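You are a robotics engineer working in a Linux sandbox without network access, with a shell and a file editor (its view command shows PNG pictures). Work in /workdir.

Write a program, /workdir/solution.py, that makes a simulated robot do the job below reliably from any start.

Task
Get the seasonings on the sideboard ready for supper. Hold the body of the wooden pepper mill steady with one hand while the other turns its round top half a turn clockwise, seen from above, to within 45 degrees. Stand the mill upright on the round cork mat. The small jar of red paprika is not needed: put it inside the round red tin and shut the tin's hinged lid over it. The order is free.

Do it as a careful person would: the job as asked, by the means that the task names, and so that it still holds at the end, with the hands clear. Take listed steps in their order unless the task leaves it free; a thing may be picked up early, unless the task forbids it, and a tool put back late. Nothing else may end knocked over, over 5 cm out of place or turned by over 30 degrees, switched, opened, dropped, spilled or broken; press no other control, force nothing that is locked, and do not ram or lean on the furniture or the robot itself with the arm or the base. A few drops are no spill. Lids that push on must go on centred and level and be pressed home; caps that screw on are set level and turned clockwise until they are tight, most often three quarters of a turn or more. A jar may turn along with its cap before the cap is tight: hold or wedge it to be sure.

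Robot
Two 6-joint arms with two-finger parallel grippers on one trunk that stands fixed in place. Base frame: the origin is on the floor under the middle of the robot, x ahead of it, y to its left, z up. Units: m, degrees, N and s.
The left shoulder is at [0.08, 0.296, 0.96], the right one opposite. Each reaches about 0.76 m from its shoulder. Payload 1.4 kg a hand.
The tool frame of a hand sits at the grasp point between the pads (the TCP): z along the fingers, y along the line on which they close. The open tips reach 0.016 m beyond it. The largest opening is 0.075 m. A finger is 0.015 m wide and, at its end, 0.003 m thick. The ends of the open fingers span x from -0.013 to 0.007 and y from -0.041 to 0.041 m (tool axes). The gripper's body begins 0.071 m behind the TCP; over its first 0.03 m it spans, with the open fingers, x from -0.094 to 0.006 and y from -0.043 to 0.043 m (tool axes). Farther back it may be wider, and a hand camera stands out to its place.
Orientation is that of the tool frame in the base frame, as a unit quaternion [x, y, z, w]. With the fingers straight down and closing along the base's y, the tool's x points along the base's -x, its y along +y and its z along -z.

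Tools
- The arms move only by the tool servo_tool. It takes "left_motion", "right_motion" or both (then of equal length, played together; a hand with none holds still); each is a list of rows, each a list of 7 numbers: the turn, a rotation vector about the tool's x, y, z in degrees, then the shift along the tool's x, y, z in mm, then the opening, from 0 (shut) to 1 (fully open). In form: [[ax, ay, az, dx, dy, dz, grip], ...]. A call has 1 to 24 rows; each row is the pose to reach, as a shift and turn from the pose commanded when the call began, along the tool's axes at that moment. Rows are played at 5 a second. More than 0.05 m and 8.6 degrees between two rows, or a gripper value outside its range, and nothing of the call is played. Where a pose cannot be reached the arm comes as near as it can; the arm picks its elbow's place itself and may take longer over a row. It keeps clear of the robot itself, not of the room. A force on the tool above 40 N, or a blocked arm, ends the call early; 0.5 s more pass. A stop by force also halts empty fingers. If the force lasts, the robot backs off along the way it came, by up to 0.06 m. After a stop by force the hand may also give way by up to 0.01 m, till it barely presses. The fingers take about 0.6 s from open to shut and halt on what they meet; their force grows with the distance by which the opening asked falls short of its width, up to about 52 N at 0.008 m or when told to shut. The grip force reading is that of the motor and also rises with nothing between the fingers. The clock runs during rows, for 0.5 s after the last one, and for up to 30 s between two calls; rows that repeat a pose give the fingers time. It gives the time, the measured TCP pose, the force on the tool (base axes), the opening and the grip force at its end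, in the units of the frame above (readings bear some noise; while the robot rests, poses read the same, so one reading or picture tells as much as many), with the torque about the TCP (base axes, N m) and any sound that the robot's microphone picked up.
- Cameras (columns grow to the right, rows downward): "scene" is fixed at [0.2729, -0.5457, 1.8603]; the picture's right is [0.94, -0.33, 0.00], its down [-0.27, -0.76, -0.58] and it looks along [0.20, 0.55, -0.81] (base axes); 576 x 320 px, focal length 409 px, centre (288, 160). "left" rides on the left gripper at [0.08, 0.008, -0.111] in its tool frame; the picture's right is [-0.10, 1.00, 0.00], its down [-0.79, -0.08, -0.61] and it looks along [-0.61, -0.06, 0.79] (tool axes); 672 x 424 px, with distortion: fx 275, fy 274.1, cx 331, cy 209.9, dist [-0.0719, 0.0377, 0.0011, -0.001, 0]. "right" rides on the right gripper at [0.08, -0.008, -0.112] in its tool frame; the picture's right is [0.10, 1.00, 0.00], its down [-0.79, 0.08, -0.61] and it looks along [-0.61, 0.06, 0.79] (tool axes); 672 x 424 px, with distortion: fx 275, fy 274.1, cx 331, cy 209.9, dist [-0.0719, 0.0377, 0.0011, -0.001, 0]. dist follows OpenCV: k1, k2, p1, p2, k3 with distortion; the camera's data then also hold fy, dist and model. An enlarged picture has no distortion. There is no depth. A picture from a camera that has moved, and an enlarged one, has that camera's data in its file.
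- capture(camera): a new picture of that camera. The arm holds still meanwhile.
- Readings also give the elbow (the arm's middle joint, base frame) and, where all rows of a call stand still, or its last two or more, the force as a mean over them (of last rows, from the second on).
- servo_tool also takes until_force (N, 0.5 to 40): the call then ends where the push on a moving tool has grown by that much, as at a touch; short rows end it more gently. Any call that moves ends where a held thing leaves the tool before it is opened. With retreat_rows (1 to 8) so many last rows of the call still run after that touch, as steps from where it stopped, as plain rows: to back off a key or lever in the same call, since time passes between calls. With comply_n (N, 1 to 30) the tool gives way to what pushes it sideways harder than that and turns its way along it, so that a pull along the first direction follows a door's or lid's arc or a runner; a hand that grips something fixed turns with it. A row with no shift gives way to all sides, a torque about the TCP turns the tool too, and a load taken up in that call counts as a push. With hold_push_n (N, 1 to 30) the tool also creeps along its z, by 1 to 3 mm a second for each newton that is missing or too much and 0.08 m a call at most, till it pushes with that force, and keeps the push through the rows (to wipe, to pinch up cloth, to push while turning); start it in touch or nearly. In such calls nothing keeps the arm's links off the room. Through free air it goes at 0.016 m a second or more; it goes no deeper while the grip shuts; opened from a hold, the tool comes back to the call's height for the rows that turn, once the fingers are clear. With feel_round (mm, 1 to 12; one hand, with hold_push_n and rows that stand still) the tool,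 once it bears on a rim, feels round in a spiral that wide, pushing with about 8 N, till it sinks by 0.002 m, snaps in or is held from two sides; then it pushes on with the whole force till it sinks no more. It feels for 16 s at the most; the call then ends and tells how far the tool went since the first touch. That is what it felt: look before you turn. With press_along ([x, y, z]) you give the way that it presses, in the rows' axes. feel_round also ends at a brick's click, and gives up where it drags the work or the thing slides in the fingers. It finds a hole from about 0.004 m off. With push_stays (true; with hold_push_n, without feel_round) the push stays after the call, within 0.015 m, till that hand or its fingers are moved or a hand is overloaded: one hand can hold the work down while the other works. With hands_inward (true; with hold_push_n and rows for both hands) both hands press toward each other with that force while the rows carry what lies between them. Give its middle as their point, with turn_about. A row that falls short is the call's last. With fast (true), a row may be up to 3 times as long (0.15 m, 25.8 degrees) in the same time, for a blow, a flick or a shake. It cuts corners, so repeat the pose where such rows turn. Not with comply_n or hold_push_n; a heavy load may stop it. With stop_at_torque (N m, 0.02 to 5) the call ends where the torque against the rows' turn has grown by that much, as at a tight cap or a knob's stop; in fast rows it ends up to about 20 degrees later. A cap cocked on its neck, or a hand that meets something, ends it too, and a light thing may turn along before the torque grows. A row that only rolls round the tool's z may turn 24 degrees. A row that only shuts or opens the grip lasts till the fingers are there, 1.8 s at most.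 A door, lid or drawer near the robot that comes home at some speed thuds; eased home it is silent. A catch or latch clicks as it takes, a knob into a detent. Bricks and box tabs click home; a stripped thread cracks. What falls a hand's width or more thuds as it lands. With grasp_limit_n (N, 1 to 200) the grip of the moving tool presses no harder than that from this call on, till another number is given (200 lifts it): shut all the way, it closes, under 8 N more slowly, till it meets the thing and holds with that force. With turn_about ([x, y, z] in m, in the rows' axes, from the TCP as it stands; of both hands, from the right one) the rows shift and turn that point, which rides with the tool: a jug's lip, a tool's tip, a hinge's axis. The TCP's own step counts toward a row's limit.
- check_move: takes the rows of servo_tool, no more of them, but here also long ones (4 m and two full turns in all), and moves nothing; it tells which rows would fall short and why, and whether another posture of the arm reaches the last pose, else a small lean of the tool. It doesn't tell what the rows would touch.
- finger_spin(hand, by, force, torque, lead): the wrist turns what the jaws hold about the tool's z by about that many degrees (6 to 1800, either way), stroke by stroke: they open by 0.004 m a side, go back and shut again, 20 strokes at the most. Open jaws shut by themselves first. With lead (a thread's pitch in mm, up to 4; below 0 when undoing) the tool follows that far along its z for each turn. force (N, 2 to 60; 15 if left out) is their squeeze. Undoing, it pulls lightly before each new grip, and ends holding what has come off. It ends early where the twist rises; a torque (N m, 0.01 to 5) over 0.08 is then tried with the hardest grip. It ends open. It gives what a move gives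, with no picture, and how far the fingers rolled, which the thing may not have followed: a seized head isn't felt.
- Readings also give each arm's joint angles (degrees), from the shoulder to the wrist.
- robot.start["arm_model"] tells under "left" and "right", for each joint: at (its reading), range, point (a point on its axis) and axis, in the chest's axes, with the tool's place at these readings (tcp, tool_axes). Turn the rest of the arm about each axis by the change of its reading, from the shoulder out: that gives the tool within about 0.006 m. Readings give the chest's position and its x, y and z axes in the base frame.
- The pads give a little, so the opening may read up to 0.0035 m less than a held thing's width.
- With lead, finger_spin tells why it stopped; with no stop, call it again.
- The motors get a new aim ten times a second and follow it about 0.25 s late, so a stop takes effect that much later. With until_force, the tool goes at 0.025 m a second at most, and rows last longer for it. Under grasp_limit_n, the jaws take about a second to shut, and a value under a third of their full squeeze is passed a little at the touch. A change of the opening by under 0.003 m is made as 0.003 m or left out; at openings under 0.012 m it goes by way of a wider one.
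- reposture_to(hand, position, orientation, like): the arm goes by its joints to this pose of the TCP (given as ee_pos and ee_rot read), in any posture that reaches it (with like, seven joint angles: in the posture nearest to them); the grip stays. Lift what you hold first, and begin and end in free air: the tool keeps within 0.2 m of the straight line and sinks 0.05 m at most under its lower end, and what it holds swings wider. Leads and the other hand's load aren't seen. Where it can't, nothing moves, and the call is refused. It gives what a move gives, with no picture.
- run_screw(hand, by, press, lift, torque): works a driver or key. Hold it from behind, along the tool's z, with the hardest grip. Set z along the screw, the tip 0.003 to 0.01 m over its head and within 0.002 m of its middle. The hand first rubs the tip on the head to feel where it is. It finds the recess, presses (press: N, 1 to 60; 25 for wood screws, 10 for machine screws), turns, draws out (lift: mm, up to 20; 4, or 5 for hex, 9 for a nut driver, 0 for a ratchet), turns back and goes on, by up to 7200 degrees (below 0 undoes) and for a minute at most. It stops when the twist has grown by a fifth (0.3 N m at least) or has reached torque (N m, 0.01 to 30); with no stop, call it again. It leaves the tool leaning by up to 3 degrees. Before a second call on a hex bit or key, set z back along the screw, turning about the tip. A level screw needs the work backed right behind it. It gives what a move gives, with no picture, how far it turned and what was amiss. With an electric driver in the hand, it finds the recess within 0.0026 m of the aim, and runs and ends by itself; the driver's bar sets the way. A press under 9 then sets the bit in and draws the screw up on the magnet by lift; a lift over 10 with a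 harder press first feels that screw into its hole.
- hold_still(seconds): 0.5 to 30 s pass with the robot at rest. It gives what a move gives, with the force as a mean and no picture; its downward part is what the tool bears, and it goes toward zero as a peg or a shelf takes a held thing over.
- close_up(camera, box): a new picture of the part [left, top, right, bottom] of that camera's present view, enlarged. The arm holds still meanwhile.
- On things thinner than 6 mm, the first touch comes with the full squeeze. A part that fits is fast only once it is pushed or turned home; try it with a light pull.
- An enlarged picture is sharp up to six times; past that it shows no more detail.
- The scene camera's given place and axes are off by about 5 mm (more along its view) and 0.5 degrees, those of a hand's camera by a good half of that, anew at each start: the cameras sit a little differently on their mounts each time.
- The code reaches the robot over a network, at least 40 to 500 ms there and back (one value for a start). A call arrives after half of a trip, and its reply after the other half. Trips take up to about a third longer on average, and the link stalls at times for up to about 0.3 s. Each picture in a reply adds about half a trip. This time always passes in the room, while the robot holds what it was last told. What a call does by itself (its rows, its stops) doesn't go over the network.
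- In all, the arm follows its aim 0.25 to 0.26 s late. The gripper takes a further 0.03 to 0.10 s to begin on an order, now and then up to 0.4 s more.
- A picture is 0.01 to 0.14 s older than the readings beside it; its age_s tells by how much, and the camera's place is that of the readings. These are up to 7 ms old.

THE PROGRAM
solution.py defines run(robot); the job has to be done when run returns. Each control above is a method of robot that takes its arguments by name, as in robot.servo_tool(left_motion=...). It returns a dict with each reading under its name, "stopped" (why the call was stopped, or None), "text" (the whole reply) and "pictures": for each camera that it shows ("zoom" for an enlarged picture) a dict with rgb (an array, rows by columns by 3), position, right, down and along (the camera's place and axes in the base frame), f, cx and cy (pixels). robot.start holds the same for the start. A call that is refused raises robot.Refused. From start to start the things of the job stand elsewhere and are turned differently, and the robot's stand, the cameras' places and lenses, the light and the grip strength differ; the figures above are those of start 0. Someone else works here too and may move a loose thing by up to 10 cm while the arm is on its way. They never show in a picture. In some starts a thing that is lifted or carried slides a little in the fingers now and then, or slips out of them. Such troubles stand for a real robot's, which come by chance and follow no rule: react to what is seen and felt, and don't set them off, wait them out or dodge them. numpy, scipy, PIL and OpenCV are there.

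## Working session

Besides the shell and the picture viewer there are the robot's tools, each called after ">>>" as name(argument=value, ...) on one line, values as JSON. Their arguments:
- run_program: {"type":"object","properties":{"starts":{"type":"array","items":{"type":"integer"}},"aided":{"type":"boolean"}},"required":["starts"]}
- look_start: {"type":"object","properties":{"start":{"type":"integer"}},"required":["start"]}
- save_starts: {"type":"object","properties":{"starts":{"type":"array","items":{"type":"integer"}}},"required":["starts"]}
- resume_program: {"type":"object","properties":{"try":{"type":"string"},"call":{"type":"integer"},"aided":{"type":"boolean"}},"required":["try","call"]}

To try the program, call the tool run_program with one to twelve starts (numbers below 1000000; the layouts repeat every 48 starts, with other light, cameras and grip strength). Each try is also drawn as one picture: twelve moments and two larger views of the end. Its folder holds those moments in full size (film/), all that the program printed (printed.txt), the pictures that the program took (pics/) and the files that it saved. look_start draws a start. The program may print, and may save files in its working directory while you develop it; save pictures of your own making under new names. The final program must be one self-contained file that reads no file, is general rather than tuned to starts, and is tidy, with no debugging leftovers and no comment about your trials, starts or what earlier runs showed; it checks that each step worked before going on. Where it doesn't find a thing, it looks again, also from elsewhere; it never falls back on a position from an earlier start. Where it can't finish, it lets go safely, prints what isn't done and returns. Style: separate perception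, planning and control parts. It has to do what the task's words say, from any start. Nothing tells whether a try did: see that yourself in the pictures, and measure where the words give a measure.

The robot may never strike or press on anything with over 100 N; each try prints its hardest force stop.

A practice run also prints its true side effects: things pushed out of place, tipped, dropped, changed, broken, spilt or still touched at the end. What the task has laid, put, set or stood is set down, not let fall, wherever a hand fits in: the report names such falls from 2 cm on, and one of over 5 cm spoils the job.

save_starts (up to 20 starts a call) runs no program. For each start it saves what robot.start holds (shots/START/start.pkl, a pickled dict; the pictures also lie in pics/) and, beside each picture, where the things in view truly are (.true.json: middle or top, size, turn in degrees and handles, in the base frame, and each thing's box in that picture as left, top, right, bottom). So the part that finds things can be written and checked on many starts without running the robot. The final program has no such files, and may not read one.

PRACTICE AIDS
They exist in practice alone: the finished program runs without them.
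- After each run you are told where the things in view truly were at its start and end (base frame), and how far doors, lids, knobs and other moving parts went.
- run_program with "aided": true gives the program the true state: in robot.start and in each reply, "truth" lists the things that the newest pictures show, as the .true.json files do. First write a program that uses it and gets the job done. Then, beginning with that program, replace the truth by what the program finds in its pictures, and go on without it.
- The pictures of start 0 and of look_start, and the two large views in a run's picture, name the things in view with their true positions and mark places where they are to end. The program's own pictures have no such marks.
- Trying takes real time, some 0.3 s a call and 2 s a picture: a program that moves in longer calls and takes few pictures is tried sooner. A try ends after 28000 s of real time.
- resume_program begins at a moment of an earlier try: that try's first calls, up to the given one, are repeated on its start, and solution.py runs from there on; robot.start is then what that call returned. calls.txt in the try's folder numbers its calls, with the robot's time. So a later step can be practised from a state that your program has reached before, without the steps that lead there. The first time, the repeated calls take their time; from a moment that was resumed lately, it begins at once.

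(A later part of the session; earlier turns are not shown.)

```bash
cd /workdir && cat src/20_planning.py
```

```text
# ======================================================================================
# Planning
# ======================================================================================

ROOMY = 0.02  # a margin beyond which more room is worth nothing
GOOD = 0.008  # a margin with which no other way is looked for
TIGHT = 0.002  # a margin that will just do
DECOR_DEPTH = 0.19  # behind this depth the sideboard carries its decorations, and the hands keep out
HOLD_HEIGHT = 0.019  # where the mill's body is held
STANCE_SCALE = np.array([1, 1, 1, 0.15, 0.15, 0.08])  # about how far the hand moves with each of a stance's numbers
STANDOFF = 0.07  # where a hand halts before a thing, and where it withdraws to
LIFT = np.array([0, 0, 0.01, 0, 0, 0])  # how far a thing is carried above what it stands on
STROKE = 30 * DEG
SHORT = 0.005  # how far short of the mill's axis the hands stay that hold and turn it
TIN_OPENING, HEAD_OPENING = 0.058, 0.066


def _section_distance(radial, height, inner, outer, low, high):
    """Signed distance to a ring of rectangular section."""
    across, along = np.maximum(inner - radial, radial - outer), np.maximum(low - height, height - high)
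    return np.hypot(np.maximum(across, 0), np.maximum(along, 0)) + np.minimum(np.maximum(across, along), 0)


def lid_distance(lid, points):
    local = apply(inverse(lid), points)
    disc = _section_distance(np.hypot(local[..., 0], local[..., 1]), local[..., 2], -1, RADIUS["lid"], 0, 0.010)
    return np.minimum(disc, np.linalg.norm(local - KNOB, axis=-1) - 0.012)


def ball_distance(points, balls):
    centres, radii = balls
    return np.concatenate([(cdist(part, centres) - radii).min(1) for part in np.array_split(points, len(points) // 999 + 1)])


@dataclass
class World:
    """What a hand has to keep clear of."""

    edge: Edge
    things: dict  # name: pose of the middle of its foot
    lid_angle: float
    back: float = DECOR_DEPTH
    other_arm: tuple = None

    def without(self, *names):
        return replace(self, things={name: frame for name, frame in self.things.items() if name not in names})

    def with_thing(self, name, frame):
        return replace(self, things={**self.things, name: frame})

    def reaching(self, point):
        """The same world with the back boundary moved far enough to grasp at this point."""
        return replace(self, back=max(self.back, self.edge.depth(point) + 0.045))

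    def support(self, points):
        """Height of what a thing would stand on at these places."""
        height = np.full(np.shape(points)[:-1], TOP)
        for name, rise in (("mat", HEIGHT["mat"]), ("tin", TIN_FLOOR)):
            if name in self.things:
                over = np.linalg.norm(points[..., :2] - self.things[name][:2, 3], axis=-1) < RADIUS[name]
                height = np.where(over, TOP + rise, height)
        return height

    def distance(self, points, floors=True):
        """Distance to the nearest obstacle; without floors, what a thing may be stood on doesn't count."""
        depth = self.edge.depth(points)
        nearest = self.back - depth
        if floors:
            nearest = np.minimum(nearest, _section_distance(depth, points[..., 2], 0, 9, 0, TOP))
        for name, frame in self.things.items():
            if name == "lid":
                nearest = np.minimum(nearest, lid_distance(frame, points))
            elif floors or name != "mat":
                local = apply(inverse(frame), points)
                inner = RADIUS["tin"] - TIN_WALL if name == "tin" else -1
                nearest = np.minimum(nearest, _section_distance(np.hypot(local[..., 0], local[..., 1]), local[..., 2],
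                                                                inner, RADIUS[name], 0, HEIGHT[name]))
        if self.other_arm is not None:
            centres, radii = self.other_arm
            close = np.all((points > centres.min(0) - 0.1) & (points < centres.max(0) + 0.1), -1)
            nearest[close] = np.minimum(nearest[close], ball_distance(points[close], self.other_arm))
        return nearest


def skin(name):
    """Points on the surface of a small thing, in its own frame."""
    ring = RADIUS[name] * heading(np.arange(8) * np.pi / 4)
    return np.concatenate([ring + level * HEIGHT[name] * UP for level in (0, 0.25, 0.5, 0.75, 1)])


def margins(world, arm, stances, opening):
    """For each stance, the lesser of the arm's clearance and its slack."""
    joints, slack = arm.solve(tool_pose(stances))
    margin, near = slack + 0.003, slack > -0.01
    centres, radii = arm.balls(joints[near], np.broadcast_to(opening, near.shape)[near])
    margin[near] = np.minimum(margin[near], (world.distance(centres) - radii).min(-1))
    return margin


def load_margins(world, name, frames, floors=False):
    """Clearance of a carried thing at these poses."""
    return world.without(name).distance(apply(frames, skin(name)), floors).min(-1)


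def worth(*parts):
    """Score of several margins: mostly the least of them, a little their mean."""
    parts = np.minimum(np.stack(np.broadcast_arrays(*parts)), ROOMY)
    return 0.8 * parts.min(0) + 0.2 * parts.mean(0), parts.min(0)


def between(stances, count):
    """count evenly spread stances on each leg of a chain of stances, with its ends."""
    share = np.arange(1, count + 1)[:, None] / count
    legs = stances[..., :-1, None, :] + np.diff(stances, axis=-2)[..., None, :] * share
    return np.concatenate([stances[..., :1, :], legs.reshape(stances.shape[:-2] + (-1, 6))], -2)


def stances_at(point, azimuth, dip, roll=0.0):
    azimuth, dip, roll = np.broadcast_arrays(azimuth, dip, roll)
    return np.concatenate([np.broadcast_to(point, azimuth.shape + (3,)), np.stack([azimuth, dip, roll], -1)], -1)


def approach(grasp, rise=0.015):
    """The chain from the halt before a thing to the grasp."""
    halt = grasp.copy()
    halt[..., :3] += rise * UP - STANDOFF * heading(grasp[..., 3])
    return np.stack([halt, grasp], -2)


def backed_off(stance, way):
    """The stance drawn back along the fingers."""
    out = stance.copy()
    out[..., :3] -= way * tool_pose(stance)[..., :3, 2]
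    return out


@dataclass
class Plan:
    arm: Arm
    margin: float
    chains: dict  # name of a move: its stances
    choice: np.ndarray = None  # the parameters that they come from


# ---- Carrying ------------------------------------------------------------------------

@dataclass
class Goal:
    """Where a thing is to stand: within spread of a point or of another thing's middle, the nearer the better."""

    target: object
    spread: float = 0.0
    pull: float = 0.3  # margin that is worth giving up for each metre nearer to it
    fall: float = 0.0  # how far above the floor it is let go, where the hand does not fit in any deeper

    @property
    def thing(self):
        return self.target if isinstance(self.target, str) else None

    @property
    def in_tin(self):
        return self.thing == "tin"

    def point(self, world):
        return world.things[self.thing][:3, 3] if self.thing else self.target


def _put_box(goal):
    """Bounds of: the spot's x and y, azimuth, the thing's lean, and the way in (x, y, azimuth, dip)."""
    way = np.array([0.03, 0.03, 0.4, 0.6]) * goal.in_tin
    high = np.r_[goal.spread, goal.spread, 85 * DEG, 10 * DEG, way]
    return -high, high


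def _resting(name, grip, angles, spot, height):
    """Stances with these angles that put the thing's middle over a spot and its lowest point at a height."""
    points = apply(tool_pose(np.c_[np.zeros((len(angles), 3)), angles]) @ grip, skin(name))
    return np.c_[spot[:, :2] - points.mean(1)[:, :2], height - points[..., 2].min(1), angles]


def _put_chain(world, name, grip, goal, rows):
    """Stances from above the goal down to where the thing, held as grip tells, stands."""
    axis = grip[..., :3, 2] @ LEVEL_TOOL.T
    dip, roll = -np.arctan2(axis[..., 0], np.hypot(axis[..., 1], axis[..., 2])), np.arctan2(axis[..., 1], axis[..., 2])
    angles = np.stack(np.broadcast_arrays(rows[:, 2], dip + rows[:, 3], roll), -1)
    spot = goal.point(world)[:2] + rows[:, :2]
    down = _resting(name, grip, angles, spot, world.support(spot) + goal.fall)
    if not goal.in_tin:
        return np.stack([down + LIFT, down], 1)
    above = _resting(name, grip, angles + np.c_[rows[:, 6:], np.zeros(len(rows))], spot + rows[:, 4:6],
                     TOP + HEIGHT["tin"] + 0.018)
    free = down + np.outer(rows[:, 7], [0, 0, 0, 0, 0.3, 0]) + [0, 0, 0.03, 0, 0, 0]
    return np.stack([above, free, down], 1)


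def _judge_put(world, arm, name, grip, goal, rows):
    chain = _put_chain(world, name, grip, goal, rows)
    path = between(chain, 3 if goal.in_tin else 1)
    frames = tool_pose(path) @ grip[..., None, :, :]
    parts = [load_margins(world, name, frames).min(1)]
    if goal.in_tin:
        parts.append(margins(world.without(name), arm, path, TIN_OPENING).min(1))
    else:
        leaving = between(approach(chain[:, -1]), 2)
        parts.append(margins(world.without(name), arm, np.concatenate([path[:, :1], leaving], 1), WIDEST).min(1))
        parts.append(world.edge.depth(frames[:, -1, :3, 3]) - RADIUS[name])
    cost = goal.pull * np.linalg.norm(rows[:, :2], axis=1) + 0.02 * abs(rows[:, 3]) + 0.002 * abs(rows[:, 6:]).sum(1)
    return parts, cost, chain


def raised(stance, by=1.0):
    """The stance that lifts a thing clear; a little back as well, so that it takes no more reach."""
    return stance + by * (LIFT - np.insert(0.003 * heading(stance[..., 3]), [3] * 3, 0, -1))


def plan_carry(world, arm, name, goal):
    """Chooses a grasp with which the thing can be both picked up and stood at the goal.

    A far thing may be taken higher up and by the fingers' tips, as the flatter hand then reaches farther.
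    """
    frame = world.things[name]
    world = world.reaching(frame[:3, 3]).reaching(goal.point(world))
    way = frame[:2, 3] - arm.base[:2]
    facing = np.arctan2(way[1], way[0])
    reach = max(np.linalg.norm(way), np.linalg.norm((goal.point(world) - arm.base)[:2]) + 0.11 * goal.in_tin)
    usual, highest = GRIP_HEIGHTS[name]
    far, shortest = ramp(reach, 0.67, 0.72), 0.013 * ramp(reach, 0.70, 0.76)

    def grasps(rows):
        azimuth, dip, higher, short = rows[:, :4].T
        points = frame[:3, 3] + (usual + higher[:, None]) * UP - short[:, None] * heading(azimuth)
        return stances_at(points, azimuth, dip)

    def judge(rows):
        grasp = grasps(rows)
        path = np.concatenate([between(approach(grasp), 3), raised(grasp, 2)[:, None]], 1)
        parts, cost, _ = _judge_put(world, arm, name, inverse(tool_pose(grasp)) @ frame, goal, rows[:, 5:])
        score, margin = worth(margins(world.without(name), arm, path, WIDEST - rows[:, 4:5]).min(1), *parts)
        cost += 0.002 * abs(rows[:, 0] - facing) + 0.001 * abs(rows[:, 0] - rows[:, 7]) + rows[:, 2:5] @ [0.1, 0.2, 0.25]
        return score - cost, margin

    low, high = _put_box(goal)
    low = np.r_[facing - 70 * DEG, (20 - 15 * far) * DEG, 0, 0, 0, low]
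    high = np.r_[facing + 70 * DEG, 55 * DEG, far * (highest - usual), shortest, WIDEST - GRIP_WIDTH[name] - 0.016, high]
    straight = np.r_[facing, (30 - 20 * far) * DEG, high[2:4], 0, 0, 0, facing, np.zeros(5)]
    best, margin = search(judge, low, high, rounds=20, seeds=[straight], enough=GOOD)
    grasp = grasps(best[None])[0]
    put = _put_chain(world, name, inverse(tool_pose(grasp)) @ frame, goal, best[None, 5:])[0]
    return Plan(arm, margin, {"pick": approach(grasp), "opening": WIDEST - best[4], "put": put}, best[5:])


def plan_put(world, arm, name, grip, goal, earlier=None):
    """Chooses how to stand a thing, held as grip tells, at the goal; if it can, much as an earlier plan did."""
    world = world.reaching(goal.point(world))

    def judge(rows):
        parts, cost, chain = _judge_put(world, arm, name, grip, goal, rows)
        score, margin = worth(*parts)
        if earlier is not None:
            cost = cost + 0.03 * np.linalg.norm((chain[:, 0] - earlier.chains["put"][0]) * STANCE_SCALE, axis=1)
        return score - cost, margin

    seeds = [] if earlier is None else [earlier.choice]
    best, margin = search(judge, *_put_box(goal), first=300, seeds=seeds, enough=GOOD / 2 if seeds else GOOD)
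    return Plan(arm, margin, {"put": _put_chain(world, name, grip, goal, best[None])[0]}, best)


def free_spots(world, name, point, near=False):
    """A few spots at which a thing might be put down: near a point, or else roomy ones on its way there."""
    along, depth = np.meshgrid(np.arange(-0.3, 0.31, 0.01), np.arange(0.06, 0.145, 0.02))
    spots = world.edge.points(along.ravel(), depth.ravel())
    room = np.min([world.without(name).distance(spots + height * UP, floors=False) for height in (0.03, 0.14)], 0)
    for other, gap in (("mat", 0.03), ("tin", 0.0)):
        if other in world.things:
            room = np.minimum(room, np.linalg.norm(spots - world.things[other][:3, 3], axis=1) - RADIUS[other] + gap)
    merit = np.minimum(room, 0.16) - 0.2 * abs(along.ravel()) - (0.6 if near else 0.1) * np.linalg.norm(spots - point, axis=1)
    merit -= room < RADIUS[name] + 0.04
    found = []
    for _ in range(4):
        found.append(spots[merit.argmax()])
        merit[np.linalg.norm(spots - found[-1], axis=1) < 0.05] = -np.inf
    return found


# ---- Turning the mill's top ----------------------------------------------------------

def swung(stance, angle):
    """The turning hand's stance after a swing round the mill's axis."""
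    out = stance + [0, 0, 0, angle, 0, 0]
    out[..., :3] += SHORT * (heading(stance[..., 3]) - heading(out[..., 3]))
    return out


def turning_chains(foot, angles):
    """The holding and the turning hand's moves for the angles: holder's azimuth and dip, turner's azimuth and dip."""
    hold = stances_at(foot + HOLD_HEIGHT * UP - SHORT * heading(angles[..., 0]), angles[..., 0], angles[..., 1])
    height = MILL_NECK + 0.016 * np.sin(angles[..., 3:4]) + 0.007 * np.cos(angles[..., 3:4])  # the tips stay above it
    middle = stances_at(foot + height * UP - SHORT * heading(angles[..., 2]), angles[..., 2], angles[..., 3])
    begin, end = swung(middle, STROKE / 2), swung(middle, -STROKE / 2)
    return {"hold": approach(hold, 0.005), "reach": np.stack([backed_off(begin, 0.06), begin], -2),
            "stroke": np.stack([begin, end], -2)}


def plan_turning(world, holder, turner, in_place):
    """Chooses the two grasps and, unless the mill is to stay in place, the spot for them.

    The holder has to come in nearly level, or its fingers would cover the mill's top as well. Its camera then
    hangs lower than the sideboard's top, so the spot lies near the front edge.
    """
    now = world.things["mill"][:3, 3]
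    bare = replace(world.without("mill"), other_arm=None)

    def feet(rows):
        if in_place:
            return np.tile(now, (len(rows), 1))
        return world.edge.points(rows[:, 5], rows[:, 4])

    def judge(rows):
        foot = feet(rows)
        chains = turning_chains(foot, rows)
        swing = np.concatenate([between(chains["stroke"], 2), chains["reach"][:, :1]], 1)
        held, sizes = holder.balls(holder.solve(tool_pose(chains["hold"][:, 1]))[0], 2 * RADIUS["mill"])
        centres, radii = turner.balls(turner.solve(tool_pose(swing))[0], HEAD_OPENING)
        apart = [(ball_distance(moving.reshape(-1, 3), (still, sizes)).reshape(-1, len(radii)) - radii).min()
                 for moving, still in zip(centres, held)]
        parts = [margins(bare, holder, between(chains["hold"], 2), WIDEST).min(1) + 0.004,
                 margins(bare, turner, swing, HEAD_OPENING).min(1), np.array(apart) - 0.004]
        if not in_place:
            parts += [bare.distance(apply(pose(foot + 0.007 * UP), skin("mill"))[:, :8] + 0.04 * UP).min(1) - 0.01,
                      np.linalg.norm((foot - world.things["mat"][:3, 3])[:, :2], axis=1) - RADIUS["mat"] - 0.04]
        score, margin = worth(*parts)
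        return score - 0.004 * abs(rows[:, 1]) - 0.001 * rows[:, 3] + 0.05 * rows[:, 4] - 0.005 * np.linalg.norm(
            foot - now, axis=1), margin

    (hold_low, hold_high), (turn_low, turn_high) = (np.sort(-arm.side * np.array(span) * DEG)
                                                    for arm, span in ((holder, (0, 70)), (turner, (10, 100))))
    best, margin = search(judge, [hold_low, 0, turn_low, 5 * DEG, 0.045, -0.2],
                          [hold_high, 15 * DEG, turn_high, 75 * DEG, 0.09, 0.2], rounds=20, brood=80, enough=GOOD)
    return Plan(holder, margin, {"foot": feet(best[None])[0], "angles": best[:4]})


# ---- Shutting the lid ----------------------------------------------------------------

def _lid_moves(world, rows, side):
    """Stances and openings that keep the lid's edge between the jaws while it swings down."""
    (place, inset, behind, azimuth, dip, last_azimuth, last_dip, wide, narrow, last) = rows.T[:, :, None]
    share = np.linspace(0, 1, 8)
    angles = world.lid_angle + (last - world.lid_angle) * share
    lids = lid_frame(world.things["tin"], angles)
    local = (RADIUS["lid"] - inset)[..., None] * heading(place) + (0.004 + behind * (1 - share))[..., None] * UP
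    points = np.einsum("nkij,nkj->nki", lids[..., :3, :3], local) + lids[..., :3, 3]
    azimuth, dip = azimuth + (last_azimuth - azimuth) * share, dip + (last_dip - dip) * share
    normal = np.einsum("nkji,nkj->nki", spin(2, azimuth) @ spin(1, dip), side * lids[..., :3, 2])
    stances = stances_at(points, azimuth, dip, np.unwrap(np.arctan2(normal[..., 2], normal[..., 1])))
    return stances, wide + (narrow - wide) * share, angles


def plan_lid(world, arm):
    """Chooses how the open jaws go astride the lid's edge, to push it over and then to let it down.

    The lid falls shut by itself from about 65 degrees, so the lower the jaws can go with it, the more softly.
    """
    world = world.reaching(world.things["lid"][:3, 3])
    bare, fingers = world.without("lid"), 2 * len(arm.FINGER)

    def judge(rows, side):
        stances, openings, angles = _lid_moves(world, rows, side)
        path = np.concatenate([stances, backed_off(stances[:, -1:], 0.05)], 1)
        room = margins(bare, arm, path, np.c_[openings, openings[:, -1]]).min(1)
        entry = between(np.stack([backed_off(stances[:, 0], 0.06), stances[:, 0]], 1), 3)
        entering = margins(world, arm, entry, openings[:, :1]).min(1)
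        lids = lid_frame(world.things["tin"], angles)
        centres, radii = arm.balls(arm.solve(tool_pose(stances))[0], openings)
        gaps = lid_distance(lids, centres) - radii
        tips = np.stack([np.full_like(openings, 0.002), side * openings / 2, np.full_like(openings, 0.016)], -1)
        outer, inner = (apply(inverse(lids) @ tool_pose(stances), (tips * [1, sign, 1])[:, :, None])[:, :, 0]
                        for sign in (1, -1))
        pushes = np.where(angles > 50 * DEG, RADIUS["lid"] - np.hypot(outer[..., 0], outer[..., 1]), 1).min(1)
        bears = np.where(angles < 85 * DEG, RADIUS["lid"] - np.hypot(inner[..., 0], inner[..., 1]), 1).min(1)
        astride = np.minimum(outer[..., 2] - 0.006, -inner[..., 2]).min(1)
        score, margin = worth(room + 0.004, entering + 0.002, gaps[..., :fingers].min((1, 2)) + 0.010,
                              gaps[..., fingers:].min((1, 2)) - 0.005, pushes - 0.005, astride + 0.01)
        lever = (HINGE[0] - outer[:, 0, 0]) - 0.07
        return (score + 0.2 * np.minimum(bears, 0.015) - 0.012 * rows[:, 9] - 0.03 * rows[:, 7:9].sum(1)
                + 0.1 * np.minimum(lever, 0.02)), margin

    low = [90 * DEG, 0.0, -0.025, -80 * DEG, -10 * DEG, -80 * DEG, -10 * DEG, 0.04, 0.032, 8 * DEG]
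    high = [270 * DEG, 0.045, 0.025, 80 * DEG, 60 * DEG, 80 * DEG, 60 * DEG, WIDEST, 0.06, 42 * DEG]
    found = [(side, *search(lambda rows: judge(rows, side), low, high, rounds=20, brood=80, enough=GOOD))
             for side in (1, -1)]
    side, best, margin = max(found, key=lambda each: judge(each[1][None], each[0])[0][0])
    stances, openings, angles = (part[0] for part in _lid_moves(world, best[None], side))
    return Plan(arm, margin, {"enter": np.stack([backed_off(stances[0], 0.06), stances[0]]), "swing": stances,
                              "openings": openings, "angles": angles,
                              "leave": np.stack([stances[-1], backed_off(stances[-1], 0.05)])})


# ---- Getting there -------------------------------------------------------------------

def plan_path(world, arm, start, end, opening, load=None):
    """A chain of stances from start to end round all obstacles; a load (name, grip) is kept low."""
    count = int(np.clip(np.linalg.norm((end - start) * STANCE_SCALE) / 0.04 + 3, 4, 10))

    def chains(rows):
        detours = np.pad(rows.reshape(len(rows), -1, 6), ((0, 0), (1, 1), (0, 0)))
        return np.linspace(start, end, detours.shape[1]) + detours

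    def room_along(path):
        room = margins(world, arm, path, opening)
        if load is None:
            return room, 0.0
        frames = tool_pose(path) @ load[1]
        feet = frames[..., :3, 3]
        room = np.minimum.reduce([room, load_margins(world, load[0], frames),
                                  load_margins(world, load[0], frames, floors=True) + 0.012])
        exposure = (feet[..., 2] - TOP + 2 * np.maximum(0.04 - world.edge.depth(feet), 0) + 0.2 * (1 - frames[..., 2, 2]))
        return room, exposure.mean(-1)

    ends = room_along(np.stack([start, end]))[0]

    def judge(rows):
        path = between(chains(rows), count)
        room, exposure = room_along(path)
        steps = np.linalg.norm(np.diff(path, axis=1) * STANCE_SCALE, axis=-1)
        gone = np.c_[np.zeros(len(rows)), steps.cumsum(1)]
        wanted = np.minimum(np.minimum(ends[0] + 0.3 * gone, ends[1] + 0.3 * (gone[:, -1:] - gone)), 1.5 * ROOMY)
        lack = np.maximum(wanted - room, 0)
        score = -lack.max(1) - lack.mean(1) - 0.02 * gone[:, -1] - 0.1 * exposure - 0.1 * steps.max(1)
        return score, (room - np.minimum(wanted - 2 * TIGHT, 0)).min(1)

    straight = np.zeros((1, 12))
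    if judge(straight)[1][0] >= min(*ends, 1.5 * ROOMY) - 1e-4 and load is None:
        return Plan(arm, max(min(ends), TIGHT), {"path": np.stack([start, end])})
    plans = []
    for vias, brood, rounds in ((2, 40, 16), (2, 120, 22), (3, 160, 26)):
        bound = np.tile([0.2, 0.15, 0.15, 0.6, 0.6, 0.6 * (load is None)], vias)
        seeds = [0 * bound, np.random.default_rng(1).uniform(-bound, bound, (2 * brood, len(bound))) / 3]
        best, margin = search(judge, -bound, bound, first=2 * brood, rounds=rounds, brood=brood, seeds=seeds)
        plans.append(Plan(arm, margin, {"path": chains(best[None])[0]}))
        if margin > max(min(*ends, 3 * TIGHT) - 0.001, TIGHT):
            break
    return max(plans, key=lambda plan: plan.margin)


def plan_lookout(world, arm, along, target):
    """A stance in front of the sideboard, near this place along it, from which the hand's camera sees the target."""
    point = world.edge.points(along, -0.11) + 0.15 * UP
    wanted = np.r_[point, np.arctan2(*(target - point)[1::-1]) * 0.7, 40 * DEG, 0.0]
    span = np.array([0.12, 0.1, 0.08, 0.4, 0.2, 0.0])

    def judge(rows):
        room = margins(world, arm, wanted + rows * span, WIDEST)
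        return np.minimum(room, 2 * ROOMY) - 0.005 * (rows ** 2).sum(1), room

    return wanted + span * search(judge, -np.ones(6), np.ones(6), first=100, rounds=8, brood=40, seeds=[np.zeros(6)])[0]
```

```bash
cd /workdir && cat src/30_control.py; cat dev/hooks.py dev/ed.py dev/lg.sh dev/build.sh
```

```text
# ======================================================================================
# Control
# ======================================================================================

BRISK, STEADY, GENTLE = 0.03, 0.02, 0.012  # the tool's shift from row to row
ROW_TURN = 4.5 * DEG  # the most that the tool, or any joint, turns from row to row


class Trouble(Exception):
    """A step has not gone as planned."""


class Hand:
    """Moves one hand to where it is truly meant to be, by what the belief knows of the arm's errors."""

    def __init__(self, robot, arm, belief):
        self.robot, self.arm, self.belief, self.side = robot, arm, belief, arm.name
        self.aim = belief.tools[self.side]  # the pose last commanded
        self.opening = WIDEST  # the opening last commanded
        self.way_out = None  # opening and stances by which it gets clear of what it is near
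        self.trim = np.zeros(6)  # by how much the commands must lead for the soft joints to get there
        self.sag = np.zeros(6)  # the part of that which is due to the load last lifted

    @property
    def stance(self):
        return stance_of(self.belief.tool(self.side))

    @property
    def width(self):
        return self.belief.openings[self.side]

    def _commands(self, stances):
        tools = tool_pose(stances)
        read = inverse(self.belief.error(self.side, self.arm.solve(tools)[0] - self.arm.offsets)) @ tools
        return pose(read[..., :3, 3] + self.trim[:3], turn(self.trim[3:]) @ read[..., :3, :3])

    def _lag(self):
        read = self.belief.tools[self.side]
        return np.r_[self.aim[:3, 3] - read[:3, 3], turn_vector(self.aim[:3, :3] @ read[:3, :3].T)]

    def _play(self, poses, openings):
        for first in range(0, len(poses), 24):
            batch, grips = poses[first:first + 24], openings[first:first + 24]
            steps = inverse(self.aim) @ batch
            rows = np.c_[turn_vector(steps[:, :3, :3]) / DEG, steps[:, :3, 3] * 1000, np.clip(grips / WIDEST, 0, 1)]
            reply = self.robot.servo_tool(**{self.side + "_motion": rows.tolist()})
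            self.belief.note(reply)
            self.aim, self.opening = batch[-1], grips[-1]
            if reply["stopped"] or any("out of reach" in key for key in reply):
                self.aim = self.belief.tools[self.side]
            if reply["stopped"]:
                raise Trouble(f"the {self.side} hand was stopped: {reply['stopped']}")

    def follow(self, chain, pace=GENTLE, openings=None):
        """Goes through these stances, with these openings or the present one."""
        chain = np.array(chain, ndmin=2)
        openings = np.r_[self.opening, np.broadcast_to(self.opening if openings is None else openings, len(chain))]
        chain = np.r_[[self.stance], chain]
        marks = np.linspace(0, len(chain) - 1, 100 * (len(chain) - 1) + 1)
        poses = self._commands(np.column_stack([np.interp(marks, np.arange(len(chain)), column) for column in chain.T]))
        poses = nudge(np.outer(np.maximum(1 - marks, 0), twist(self.aim @ inverse(poses[0])))) @ poses
        steps = twist(inverse(poses[:-1]) @ poses[1:])
        swings = np.c_[np.linalg.norm(steps[:, 3:], axis=1), abs(np.diff(self.arm.solve(poses)[0], axis=0))]
        time = np.r_[0, np.cumsum(np.maximum(np.linalg.norm(steps[:, :3], axis=1) / pace, swings.max(1) / ROW_TURN) + 1e-6)]
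        rows = np.searchsorted(time, np.linspace(0, time[-1], int(time[-1]) + 2)[1:] - 1e-9)
        self._play(poses[rows], np.interp(marks[rows], np.arange(len(chain)), openings))

    def settle(self, stance, within=0.002):
        """Corrects the hand's place in free air until it rests at this stance."""
        for share in (0.9, 0.8, 0.7, 0.7):
            miss = twist(inverse(tool_pose(stance)) @ self.belief.tool(self.side))
            if np.linalg.norm(miss[:3]) < within and np.linalg.norm(miss[3:]) < 2 * DEG:
                return
            self.trim = self.trim + share * (self._lag() - self.trim)
            self.follow(stance)

    def lift(self):
        """Raises a load just clear of what it stands on. About half of the lead this takes is the joints' friction."""
        start, self.trim = self.stance, np.zeros(6)
        self.follow(raised(start, 2))
        self.settle(raised(start), 0.006)
        self.sag = self._lag() / 2

    def touch_down(self, stance):
        """Lowers a load till it stands, which is expected at this stance."""
        for beyond in (0.003, 0.007, 0.011):
            before = self.stance[2]
            self.follow(stance - [0, 0, beyond, 0, 0, 0])
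            if before - self.stance[2] < 0.0015 and self.stance[2] < stance[2] + 0.004:
                return

    def grip(self, opening):
        self._play(np.array([self.aim] * 2), np.full(2, opening))

    def back_out(self):
        """Opens the jaws and leaves what the hand is near, by the way it has been given."""
        if self.way_out is not None:
            (opening, chain), self.way_out = self.way_out, None
            if opening > self.opening:
                self.grip(opening)
            self.follow(chain)
            self.trim = np.zeros(6)




# ---- dev hooks
import pickle as _pk, time as _tm, traceback as _tb
_f = None; _rec = []; _last = [None]
def _log(*a):
    with np.printoptions(precision=1, suppress=True, linewidth=250):
        print(*a, file=_f, flush=True)
def _st(s): return np.r_[s[:3]*1e3, s[3:]/DEG].round().astype(int).tolist()
def _wrap(owner, name, fn):
    get = owner.__getitem__ if isinstance(owner, dict) else lambda n: getattr(owner, n)
    old = get(name)
    def new(*a, **k):
        t = _tm.process_time()
        try: r = old(*a, **k)
        except Exception as e:
            fn(a, k, e, _tm.process_time() - t); raise
        fn(a, k, r, _tm.process_time() - t); return r
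    new.__name__ = name
    owner.__setitem__(name, new) if isinstance(owner, dict) else setattr(owner, name, new)
def _note(a, k, r, t): _last[0] = a[1]
def _played(a, k, r, t):
    h, o = a[0], _last[0]; lag = h._lag()
    extra = {k: v for k, v in o.items() if 'sound' in k or 'reach' in k or 'clear' in k or 'hear' in k}
    _log('  t%.0f' % o['clock'], h.side[0], len(a[1]), _st(h.stance), 'lag', lag[:3]*1e3, lag[3:]/DEG, 'w%.1f' % (h.width*1e3), 'F', np.array(o[h.side+'_ft_force']), o['stopped'] or '', extra or '')
    if o['stopped']: _log('   TEXT', o['text'][:300].replace('\n', ' | '))
def _seen(a, k, r, t):
    s = a[0]; b = s.belief; F = b.frames(); c = a[1].camera
    _log(' see', len(_rec) - 1, c, list(a[2]) or '', ' '.join('%s%s(%.0f,%.0f,%.0f)' % (n, '*' if not isinstance(r, Exception) and n in r else '', *(F[n][:3, 3]-[0, 0, TOP])*1e3) for n in F if n != 'lid'), 'lid%s%.0f' % ('*' if not isinstance(r, Exception) and 'lid' in r else '', b.lid_angle/DEG), '|', _q[0], 'sway', b.mean[b.slot[c+' sway']][:3]*1e3 if c != 'scene' else '', *['tilt %.0f' % (np.arccos(min(1,F[n][2, 2]))/DEG) for n in F if b.holder(n)])
    _q[0] = None
_q = [None]
def _fit(a, k, r, t):
    if _q[0] is None and not isinstance(r, Exception): _q[0] = 'chi%.0f ' % r.surprise + ' '.join('%s %.2f/%.1f' % (n, q, r.visible[n]) for n, q in r.quality.items())
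def _plan(name):
    def fn(a, k, r, t):
        if isinstance(r, Plan): _log(' ' + name, r.arm.name, 'margin %.1f' % (r.margin*1e3), '%.1fs' % t, {k: _st(v[-1]) if np.ndim(v) == 2 else (v*1e3 if k == 'foot' else v/DEG).round().tolist() for k, v in r.chains.items() if k in ('pick', 'put', 'foot', 'swing') or k == 'angles' and len(v) == 4})
    return fn
_wrap(Belief, 'note', _note); _wrap(Hand, '_play', _played); _wrap(Sight, 'interpret', _seen); _wrap(Matcher, 'fit', _fit)
_wrap(Sight, 'weigh_edge', lambda a, k, r, t: _log(' edge %.0f %.1f' % (a[0].edge.front*1e3, a[0].edge.facing/DEG)))
for _n in ['plan_carry', 'plan_put', 'plan_turning', 'plan_lid', 'plan_path']: _wrap(globals(), _n, _plan(_n))
_wrap(Matcher, 'wood_in_tin', lambda a, k, r, t: _log(' wood %.0f' % (r*1e6)))
for _n in ['survey', 'clear_hands', 'stow_jar', 'shut_lid', 'turn_top', 'stand_mill']:
    _wrap(Job, _n, lambda a, k, r, t, n=_n: _log('==', n, repr(r), 'turned %.0f' % (a[0].turned/DEG), [(a[0].belief.mean[a[0].belief.slot[s+' joints']]/DEG).round(1) for s in ('left', 'right')]))
_oi = Sight.interpret
def _interp(self, picture, wanted):
    b = self.belief
    _rec.append((picture.camera, _raw[0], copy.deepcopy(b.__dict__ | {'arms': None, 'models': None}), list(wanted), self.edge and (self.edge.front, self.edge.facing)))
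    r = _oi(self, picture, wanted)
    im = picture.rgb.clip(0, 255).astype(np.uint8)[:, :, ::-1].copy(); cam = b.camera(picture)
    for n, (P, _, _) in self.matcher.contours(b, b.mean, b.frames(), 2)[0].items():
        for p in picture.project(cam, P): cv2.circle(im, tuple(p.round().astype(int).tolist()), 1, (0, 255, 0) if n in r else (255, 0, 255), -1)
    cv2.imwrite('see%03d.jpg' % (len(_rec) - 1), im if picture.camera == 'scene' else im[::-1, ::-1])
    return r
Sight.interpret = _interp
_raw = [None]; _op = Picture.__init__
def _pinit(self, camera, data): _raw[0] = data; _op(self, camera, data)
Picture.__init__ = _pinit
_run = run
def run(robot):
    global _f
    _f = open('log.txt', 'w')
    try: _run(robot)
    except Exception: _log(_tb.format_exc()); print(_tb.format_exc()[-600:])
    finally:
        for e in _rec: e[1]['rgb'] = cv2.imencode('.png', e[1]['rgb'])[1] if e[1] is not robot.start['pictures']['scene'] else e[1]['rgb']
        _pk.dump((robot.start, _rec), open('rec.pkl', 'wb'))
def sub(fn,a,b):
    import glob
    fn=glob.glob('/workdir/src/'+fn+'*')[0]
    s=open(fn).read(); assert s.count(a)==1,(fn,a,s.count(a)); open(fn,'w').write(s.replace(a,b))
def cut(fn,a,z,b):
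    import glob
    fn=glob.glob('/workdir/src/'+fn+'*')[0]
    s=open(fn).read(); assert s.count(a)==1,(fn,a,s.count(a)); i=s.index(a); j=s.index(z,i) if z else len(s); open(fn,'w').write(s[:i]+b+s[j:])
#!/bin/bash
# compact log: run, from-pattern, to-pattern
f=/workdir/runs/$1/log.txt
sed -n "${2:-1},${3:-\$}p" $f | sed -E 's/ sway \[[^]]*\]//; s/\[array.*//; s/ +/ /g; s/\[ /[/g; s/, /,/g; s/,-?0\)/)/g' | cut -c1-${W:-170}
#!/bin/bash
cd /workdir; cat src/*.py > dev/sol.py
if [ "$1" = final ]; then cp dev/sol.py solution.py; else cat dev/sol.py dev/hooks.py > solution.py; fi
python -c "import solution"
```

```bash
cd /workdir && cat src/40_task.py; cat dev/common.py
```

```text
# ======================================================================================
# The job
# ======================================================================================

THINGS = ("tin", "mat", "mill", "jar")
LOOKOUT, PARKING = 0.13, 0.33  # how far aside of the middle a hand looks over the sideboard, and waits
WIDTHS = {"mill": (0.034, 0.060), "head": (0.036, 0.056), "jar": (0.032, 0.047)}  # of jaws shut on these
SHOULDER_WIDTH = 0.0498  # jaws that stay wider than this have caught the mill's body along with its top


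@dataclass
class Leeway:
    """What an attempt at a step puts up with."""

    first: float  # the margin that it asks before it begins
    later: float  # the margin that it asks once it is under way
    fall: float = 0.0  # how far the jar may fall in the tin


LEEWAYS = [Leeway(GOOD, TIGHT), Leeway(TIGHT, TIGHT), Leeway(TIGHT, 0.0, 0.012), Leeway(0.0, -0.001, 0.012),
           Leeway(0.0, -0.002, 0.035), Leeway(-0.003, -0.004, 0.035)]


class Job:
    def __init__(self, robot):
        arms = {side: Arm(side, robot.start) for side in ("left", "right")}
        self.belief = Belief(arms, robot.start)
        self.sight = Sight(robot, self.belief)
        self.hands = {side: Hand(robot, arm, self.belief) for side, arm in arms.items()}
        self.mishaps = (Trouble, robot.Refused)
        self.failures = Counter()  # step: how often it has failed
        self.leeway = LEEWAYS[0]
        self.stowed = False  # whether the jar has been seen in the tin
        self.turned = 0.0  # how far the mill's top has been turned

    # ---- Getting about and looking ---------------------------------------------------

    def other(self, hand):
        return self.hands["left" if hand.side == "right" else "right"]

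    def world(self):
        return World(self.sight.edge, self.belief.frames(), self.belief.lid_angle)

    def travel(self, hand, stance):
        centres, radii = zip(*self.belief.bulk(self.other(hand).side))
        world = replace(self.world(), other_arm=(np.concatenate(centres), np.concatenate(radii)))
        load = self.belief.load(hand.side)
        world = world.reaching(hand.stance[:3]).reaching(stance[:3]).without(*(load or ())[:1])
        plan = plan_path(world, hand.arm, hand.stance, stance, hand.width, load)
        if plan.margin < min(self.leeway.later, 0):
            raise Trouble(f"the {hand.side} hand has no clear way")
        hand.trim = hand.sag * (load is not None)
        hand.follow(plan.chains["path"][1:], BRISK if load is None else STEADY)

    def stand_by(self, hand, aside=PARKING, target=None):
        """Takes an empty hand in front of the sideboard, from where its camera sees the things."""
        edge, side = self.sight.edge, hand.arm.side
        target = edge.points(side * max(aside - 0.23, 0), 0.1) if target is None else target
        stance = plan_lookout(self.world(), hand.arm, side * aside, target)
        if np.linalg.norm((stance - hand.stance) * STANCE_SCALE) > 0.025:
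            self.travel(hand, stance)

    def unknown(self):
        return [name for name in THINGS if name not in self.belief.anchors]

    def survey(self):
        """Finds the things and the sideboard's edge, and learns how far each hand is off."""
        self.sight.interpret(self.sight.scene, THINGS)
        self.sight.weigh_edge()
        for hand in self.hands.values():
            hand.follow(hand.stance - [0.06, 0, 0, 0, 0, 0], STEADY)
        for hand in self.hands.values():
            for aside in (LOOKOUT, PARKING):
                self.stand_by(hand, aside)
                self.sight.look(hand.side, *self.unknown())
                self.sight.weigh_edge()

    def views(self, name, first=None):
        """Looks for a thing from more and more places, and yields what each picture shows."""
        hands = sorted(self.hands.values(), key=lambda hand: hand is not first)
        for hand in hands:
            yield self.sight.look(hand.side, name)
        if name in self.belief.frames():
            yield self.sight.look_closely(self.belief.place(name), name)
        yield self.sight.look("scene", name)
        for hand in hands[::-1]:
            if hand.way_out is None and self.belief.load(hand.side) is None:
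                for aside in (LOOKOUT, -0.02, 0.45, PARKING):
                    try:
                        self.stand_by(hand, aside, self.belief.place(name) if name in self.belief.frames() else None)
                    except Trouble:
                        continue
                    yield self.sight.look(hand.side, name)
                yield self.sight.look("scene", name)

    def locate(self, name, first=None):
        if not any(name in seen for seen in self.views(name, first)):
            raise Trouble(f"the {name} is not to be seen")
        return self.belief.place(name)

    def close_in(self, hand, name, chain, opening):
        """Brings the open jaws round a thing along a chain of stances, which is corrected by sight on the way."""
        planned = self.belief.place(name)

        def corrected(limit):
            shift = self.locate(name, hand) - planned
            if np.linalg.norm(shift) > limit:
                raise Trouble(f"the {name} is not where it was")
            return chain + np.r_[shift, 0, 0, 0]

        if abs(hand.opening - opening) > 0.002:
            hand.grip(opening)
        self.travel(hand, chain[0])
        hand.way_out = opening, chain[:1]
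        near = corrected(0.012)
        hand.follow(near[0] + (near[1] - near[0]) * 0.4)
        near = corrected(0.012)
        hand.follow(near[1])
        hand.settle(near[1])
        return near

    def clasp(self, hand, part):
        hand.grip(0.0)
        self.check_width(hand, part)

    @staticmethod
    def holds(hand, part):
        return WIDTHS[part][0] < hand.width < WIDTHS[part][1]

    def check_width(self, hand, part):
        if not self.holds(hand, part):
            raise Trouble(f"the {hand.side} hand does not hold the {part}")

    # ---- Carrying --------------------------------------------------------------------

    def carry_plan(self, world, name, goal):
        """The better hand's plan for carrying a thing to the goal."""
        plans, ends = [], np.array([world.things[name][:3, 3], goal.point(world)])
        for arm in sorted(self.belief.arms.values(), key=lambda arm: np.linalg.norm(ends - arm.base, axis=1).max()):
            if not plans or plans[0].margin < 1.5 * GOOD and np.linalg.norm(ends - arm.base, axis=1).max() < 0.78:
                plans.append(plan_carry(world, arm, name, goal))
        return max(plans, key=lambda plan: plan.margin)

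    def route(self, name, goal):
        """The first leg's goal and plan: to the goal itself, or to a spot from where it is easier to reach."""
        world = self.world()
        best = goal, self.carry_plan(world, name, goal)
        margin = best[1].margin
        for spot in free_spots(world, name, goal.point(world)) if margin < GOOD else []:
            second = self.carry_plan(world.with_thing(name, pose(spot)), name, goal)
            if second.margin > margin + 0.003:
                first = self.carry_plan(world, name, Goal(spot))
                if first.margin > margin + 0.003:
                    best, margin = (Goal(spot), first), min(first.margin, second.margin)
            if margin > 1.3 * GOOD:
                break
        if margin < self.leeway.first:
            raise Trouble(f"there is too little room to carry the {name}")
        self.leeway = replace(self.leeway, first=self.leeway.later)
        return best

    def carry(self, name, goal):
        """Takes a thing to the goal, and returns the hand that has put it there."""
        for each in (goal.thing, name):
            if each == name or each in self.unknown():
                self.locate(each)
        for _ in range(3):
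            leg, plan = self.route(name, goal)
            hand = self.hands[plan.arm.name]
            self.stand_by(self.other(hand))
            self.close_in(hand, name, plan.chains["pick"], plan.chains["opening"])
            self.clasp(hand, name)
            self.belief.set_held(name, hand.side)
            hand.way_out = None
            hand.lift()
            self.put(hand, leg, plan)
            if leg is goal:
                return hand
            self.locate(name, hand)
        raise Trouble(f"there is no way for the {name}")

    def put(self, hand, goal, plan=None):
        """Stands what a hand holds at the goal, and leaves it."""
        name = self.belief.load(hand.side)[0]
        for _ in range(5):
            self.check_width(hand, name)
            seen = self.sight.look(hand.side)
            if goal.thing and goal.thing not in seen:
                self.locate(goal.thing, self.other(hand))
            plan = plan_put(self.world(), hand.arm, *self.belief.load(hand.side), goal, plan)
            if plan.margin < self.leeway.later:
                raise Trouble(f"there is no room to put the {name} down")
            chain = plan.chains["put"]
            if np.linalg.norm((chain[0] - hand.stance) * STANCE_SCALE) < 0.02:
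                break
            self.travel(hand, chain[0])
        hand.way_out = (TIN_OPENING, chain[-2::-1]) if goal.in_tin else (WIDEST, approach(chain[-1])[:1])
        hand.trim = np.zeros(6)
        hand.follow(chain)
        self.check_width(hand, name)
        if not goal.fall:
            hand.touch_down(chain[-1])
        self.set_free(name)
        hand.back_out()

    def set_free(self, name):
        """Takes a thing that is no longer held to stand right below where it was."""
        foot = self.belief.place(name)
        foot[2] = self.world().support(foot)
        self.belief.set_standing(name, pose(foot), spreads([5, 5, 0.3], 0))
        if name == "jar" and np.linalg.norm((foot - self.belief.place("tin"))[:2]) < RADIUS["tin"]:
            del self.belief.anchors[name]

    def let_go(self, hand):
        """Empties a hand after a mishap, and takes it out of the way."""
        load = self.belief.load(hand.side)
        if load and self.holds(hand, load[0]):
            if hand.way_out is not None:
                hand.follow(hand.way_out[1][-1:] if load[0] == "mill" else hand.way_out[1])
                hand.way_out = None
            here = self.belief.place(load[0])
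            self.put(hand, Goal(free_spots(self.world(), load[0], here, near=True)[0], 0.01))
        elif load:
            self.set_free(load[0])
            hand.way_out = hand.way_out or (WIDEST, approach(hand.stance)[:1])
        hand.back_out()
        self.stand_by(hand)

    # ---- The four steps --------------------------------------------------------------

    def jar_shows_in_tin(self, hand):
        for camera in (hand.side, None):
            self.sight.look(camera) if camera else self.sight.look_closely(self.belief.place("tin"))
            if self.sight.matcher.wood_in_tin(self.belief) > 0.0002:
                return True
        return False

    def stow_jar(self):
        if "jar" in self.unknown() and "tin" not in self.unknown():
            self.stowed = self.jar_shows_in_tin(self.hands["right"])
        if not self.stowed:
            self.stowed = self.jar_shows_in_tin(self.carry("jar", Goal("tin", 0.03, 0.05, self.leeway.fall)))
        if not self.stowed:
            raise Trouble("the jar does not show in the tin")

    def shut_lid(self):
        self.locate("lid", self.hands["right"])
        plans = []
        for arm in sorted(self.belief.arms.values(), key=lambda arm: np.linalg.norm(self.belief.place("lid") - arm.base)):
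            if not plans or plans[0].margin < GOOD:
                plans.append(plan_lid(self.world(), arm))
        plan = max(plans, key=lambda each: each.margin)
        if plan.margin < self.leeway.first:
            raise Trouble("there is too little room to shut the lid")
        hand, chains, planned = self.hands[plan.arm.name], plan.chains, self.belief.place("lid")
        self.stand_by(self.other(hand))
        hand.grip(chains["openings"][0])
        self.travel(hand, chains["enter"][0])
        shift = np.r_[self.locate("lid", hand) - planned, 0, 0, 0]
        if np.linalg.norm(shift) > 0.012:
            raise Trouble("the lid is not where it was")
        hand.way_out = hand.opening, chains["enter"][:1] + shift
        hand.follow(chains["enter"] + shift)
        hand.settle(chains["enter"][1] + shift, 0.004)
        hand.way_out = None
        hand.follow(chains["swing"][1:] + shift, openings=chains["openings"][1:])
        hand.follow(chains["leave"][1:] + shift)
        self.belief.set_lid(0.0, 3 * DEG)
        self.stand_by(hand)
        self.locate("lid", self.other(hand))
        if not self.lid_is_shut():
            raise Trouble("the lid is not shut")

    def turning_plan(self, in_place):
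        world, arms = self.world(), list(self.belief.arms.values())
        plans = [plan_turning(world, holder, turner, in_place) for holder, turner in (arms, arms[::-1])]
        return max(plans, key=lambda plan: plan.margin - 0.02 * np.linalg.norm(plan.chains["foot"] - self.belief.place("mill")))

    def turn_top(self):
        self.locate("mill")
        plan = self.turning_plan(in_place=True)
        if plan.margin < GOOD:
            plan = self.turning_plan(in_place=False)
            if plan.margin >= self.leeway.first:
                self.locate("mill", self.carry("mill", Goal(plan.chains["foot"])))
                plan = self.turning_plan(in_place=True)
        if plan.margin < self.leeway.first:
            raise Trouble("there is too little room for both hands at the mill")
        holder = self.hands[plan.arm.name]
        turner = self.other(holder)
        self.stand_by(turner)
        self.close_in(holder, "mill", turning_chains(self.belief.place("mill"), plan.chains["angles"])["hold"], WIDEST)
        self.clasp(holder, "mill")
        self.belief.loosen("mill", spreads([3, 3, 0], 0))
        reach = turning_chains(self.belief.place("mill"), plan.chains["angles"])["reach"]
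        begin = self.close_in(turner, "mill", reach, HEAD_OPENING)[1]
        while not self.top_is_turned():
            self.stroke(holder, turner, begin)
        turner.back_out()
        self.stand_by(turner)
        holder.back_out()

    def stroke(self, holder, turner, begin):
        """Turns the mill's top on by one stroke, and takes the open jaws back for the next."""
        self.clasp(turner, "head")
        for _ in range(2):
            if turner.width > SHOULDER_WIDTH:
                turner.grip(HEAD_OPENING)
                begin[2] = turner.stance[2] + 0.005
                turner.settle(begin)
                self.clasp(turner, "head")
        before = [self.belief.tool(hand.side)[:3, :3] for hand in (holder, turner)]
        try:
            turner.follow(swung(begin, -min(STROKE, np.pi - self.turned)))
        finally:
            turns = [turn_vector(self.belief.tool(hand.side)[:3, :3] @ axes.T)[2] for hand, axes in zip((holder, turner), before)]
            self.turned += turns[0] - turns[1]
        self.check_width(turner, "head")
        self.check_width(holder, "mill")
        if turns[0] - turns[1] < 3 * DEG:
            raise Trouble("the mill's top does not turn")
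        turner.grip(HEAD_OPENING)
        turner.follow(begin)
        turner.settle(begin, 0.003)

    def stand_mill(self):
        self.locate("mill", self.carry("mill", Goal("mat", 0.02)))
        if not self.mill_is_on_mat():
            raise Trouble("the mill is not on the mat")

    # ---- The order of the steps ------------------------------------------------------

    def lid_is_shut(self):
        return self.belief.lid_angle < 5 * DEG

    def top_is_turned(self):
        return self.turned > np.pi - 10 * DEG

    def mill_is_on_mat(self):
        return not {"mill", "mat"} & set(self.unknown()) and not self.belief.holder("mill") and np.linalg.norm(
            (self.belief.place("mill") - self.belief.place("mat"))[:2]) < 0.045

    def open_steps(self):
        """What is not done yet, and whether it may come next."""
        steps = {self.stow_jar: (self.stowed, True), self.shut_lid: (self.lid_is_shut(), self.stowed),
                 self.turn_top: (self.top_is_turned(), True),
                 self.stand_mill: (self.mill_is_on_mat(), self.top_is_turned() or self.failures[self.turn_top] >= len(LEEWAYS))}
        return {step: ready for step, (done, ready) in steps.items() if not done}

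    def next_step(self):
        steps = [step for step, ready in self.open_steps().items() if ready and self.failures[step] < len(LEEWAYS)]
        return min(steps, key=lambda step: self.failures[step], default=None)

    def attempt(self, step):
        self.leeway = LEEWAYS[self.failures[step]]
        try:
            step()
        except self.mishaps as mishap:
            print(f"{step.__name__}: {mishap}")
            self.failures[step] += 1
            self.clear_hands()

    def clear_hands(self):
        for hand in sorted(self.hands.values(), key=lambda hand: (hand.way_out is None, -hand.stance[2])):
            for _ in range(3):
                try:
                    self.let_go(hand)
                    break
                except self.mishaps as mishap:
                    print(f"clearing the {hand.side} hand: {mishap}")

    def review(self):
        """Takes the hands clear and looks everything over."""
        self.clear_hands()
        for side in self.hands:
            self.sight.look(side)


def run(robot):
    job = Job(robot)
    job.survey()
    for _ in range(3):
        while step := job.next_step():
            job.attempt(step)
        job.review()
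        if not job.next_step():
            break
    undone = [step.__name__.replace("_", " ") for step in job.open_steps()]
    print("Not done: " + ", ".join(undone) if undone else "Done.")


import pickle,json,time,sys
sys.path.insert(0,'/workdir/dev')
from sol import *
import sol
np.set_printoptions(precision=3,suppress=True,linewidth=220)
NAMES={'mill':'pepper mill','jar':'paprika jar','mat':'cork trivet','tin':'empty biscuits caddy'}
EDGE={0:.38,5:.38,17:.38,22:.38,42:.38}
for k in [7,11,13,14,24,31,33,38,39,40]: EDGE[k]=.53
def truth(i):
    s=pickle.load(open(f'/workdir/shots/{i}/start.pkl','rb'))
    T={}
    for c in ['left','right','scene']:
        for t in json.load(open(f'/workdir/shots/{i}/pics/000_{c}.true.json'))['things']: T[t['name']]=t
    return s,T
def true_world(i,T):
    th={k:pose([*T[n]['centre'][:2],TOP],spin(2,(T[n]['yaw']+90)*DEG)) for k,n in NAMES.items()}
    th['lid']=lid_frame(th['tin'],LID_OPEN)
    return World(Edge(EDGE.get(i%48,.48),0.),th,LID_OPEN)
def restore(s,entry):
    b=Belief({n:Arm(n,s) for n in('left','right')},s); bd=copy.deepcopy(entry[2])
    for k in bd:
        if k not in('arms','models'): setattr(b,k,bd[k])
    b.adopt(b); return b
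def load(r):
    s,rec=pickle.load(open(f'/workdir/runs/{r}/rec.pkl','rb'))
    for e in rec:
        if e[1]['rgb'].ndim<3: e[1]['rgb']=cv2.imdecode(e[1]['rgb'],1)
    return s,rec
```

```bash
cd /workdir && ls runs | tail -40; ls runs/021* | head -30; cat dev/slides.py; cat dev/strokes.py
```

```text
012_start48
012_start78
013_start0
014_start0
015_start0
016_start0
017_start0
018_start0
019_start101
019_start103
019_start107
019_start108
019_start115
019_start129
019_start98
019_start99
020_start147
020_start150
020_start151
020_start152
020_start153
020_start154
020_start155
020_start157
020_start160
020_start164
020_start175
020_start177
021_start193
021_start204
021_start209
021_start214
021_start216
021_start218
021_start220
021_start227
021_start229
021_start230
021_start232
021_start235
runs/021_start193:
calls.txt
film
film.png
log.txt
pics
printed.txt
rec.pkl
see000.jpg
see001.jpg
see002.jpg
see003.jpg
see004.jpg
see005.jpg
see006.jpg
see007.jpg
see008.jpg
see009.jpg
see010.jpg
see011.jpg
see012.jpg
see013.jpg
see014.jpg
see015.jpg
see016.jpg
see017.jpg
see018.jpg
see019.jpg
see020.jpg
see021.jpg
from common import *
import glob
for d in sorted(glob.glob('/workdir/runs/%s_*'%sys.argv[1])):
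    s,rec=pickle.load(open(d+'/rec.pkl','rb')); out=[]; last=None
    b0=Belief({n:Arm(n,s) for n in('left','right')},s)
    for k,e in enumerate(rec):
        B=e[2]
        for n,(p,g) in B['anchors'].items():
            if isinstance(p,str):
                m=B['mean'][b0.slot[n]]
                if abs(m).max()>1e-9:
                    key=(n,g.tobytes())
                    t='%.0f,%.0f,%.0f°'%(m[0]*1e3,m[2]*1e3,m[4]/DEG)
                    out.append(('| '+n[0]+' ' if key!=last else '')+t); last=key
    print(d[-8:],' '.join(out))
import re,sys,glob
for d in sorted(glob.glob('/workdir/runs/%s_*'%sys.argv[1])):
    L=open(d+'/log.txt').read().split('\n')
    idx=[i for i,l in enumerate(L) if l.startswith('== turn_top None')]
    if not idx: continue
    j=idx[-1]; i=max(k for k in range(j) if 'plan_turning' in L[k])
    out=[]; prev={}
    for l in L[i:j]:
        m=re.match(r'\s+t(\d+) (\w) (\d+) \[(.*?)\] lag.* w([\d.]+)',l)
        if m:
            s,st,w=m[2],eval('['+m[4]+']'),float(m[5])
            if w<56 and prev.get(s,75)>56: out.append('%s z%d d%d w%.1f'%(s,st[2]-930,st[4],w) if len(out)<2 else 'z%d w%.1f'%(st[2]-930,w))
            prev[s]=w
    print(d[-8:],' | '.join(out),L[j].split('[')[0][-11:])
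```

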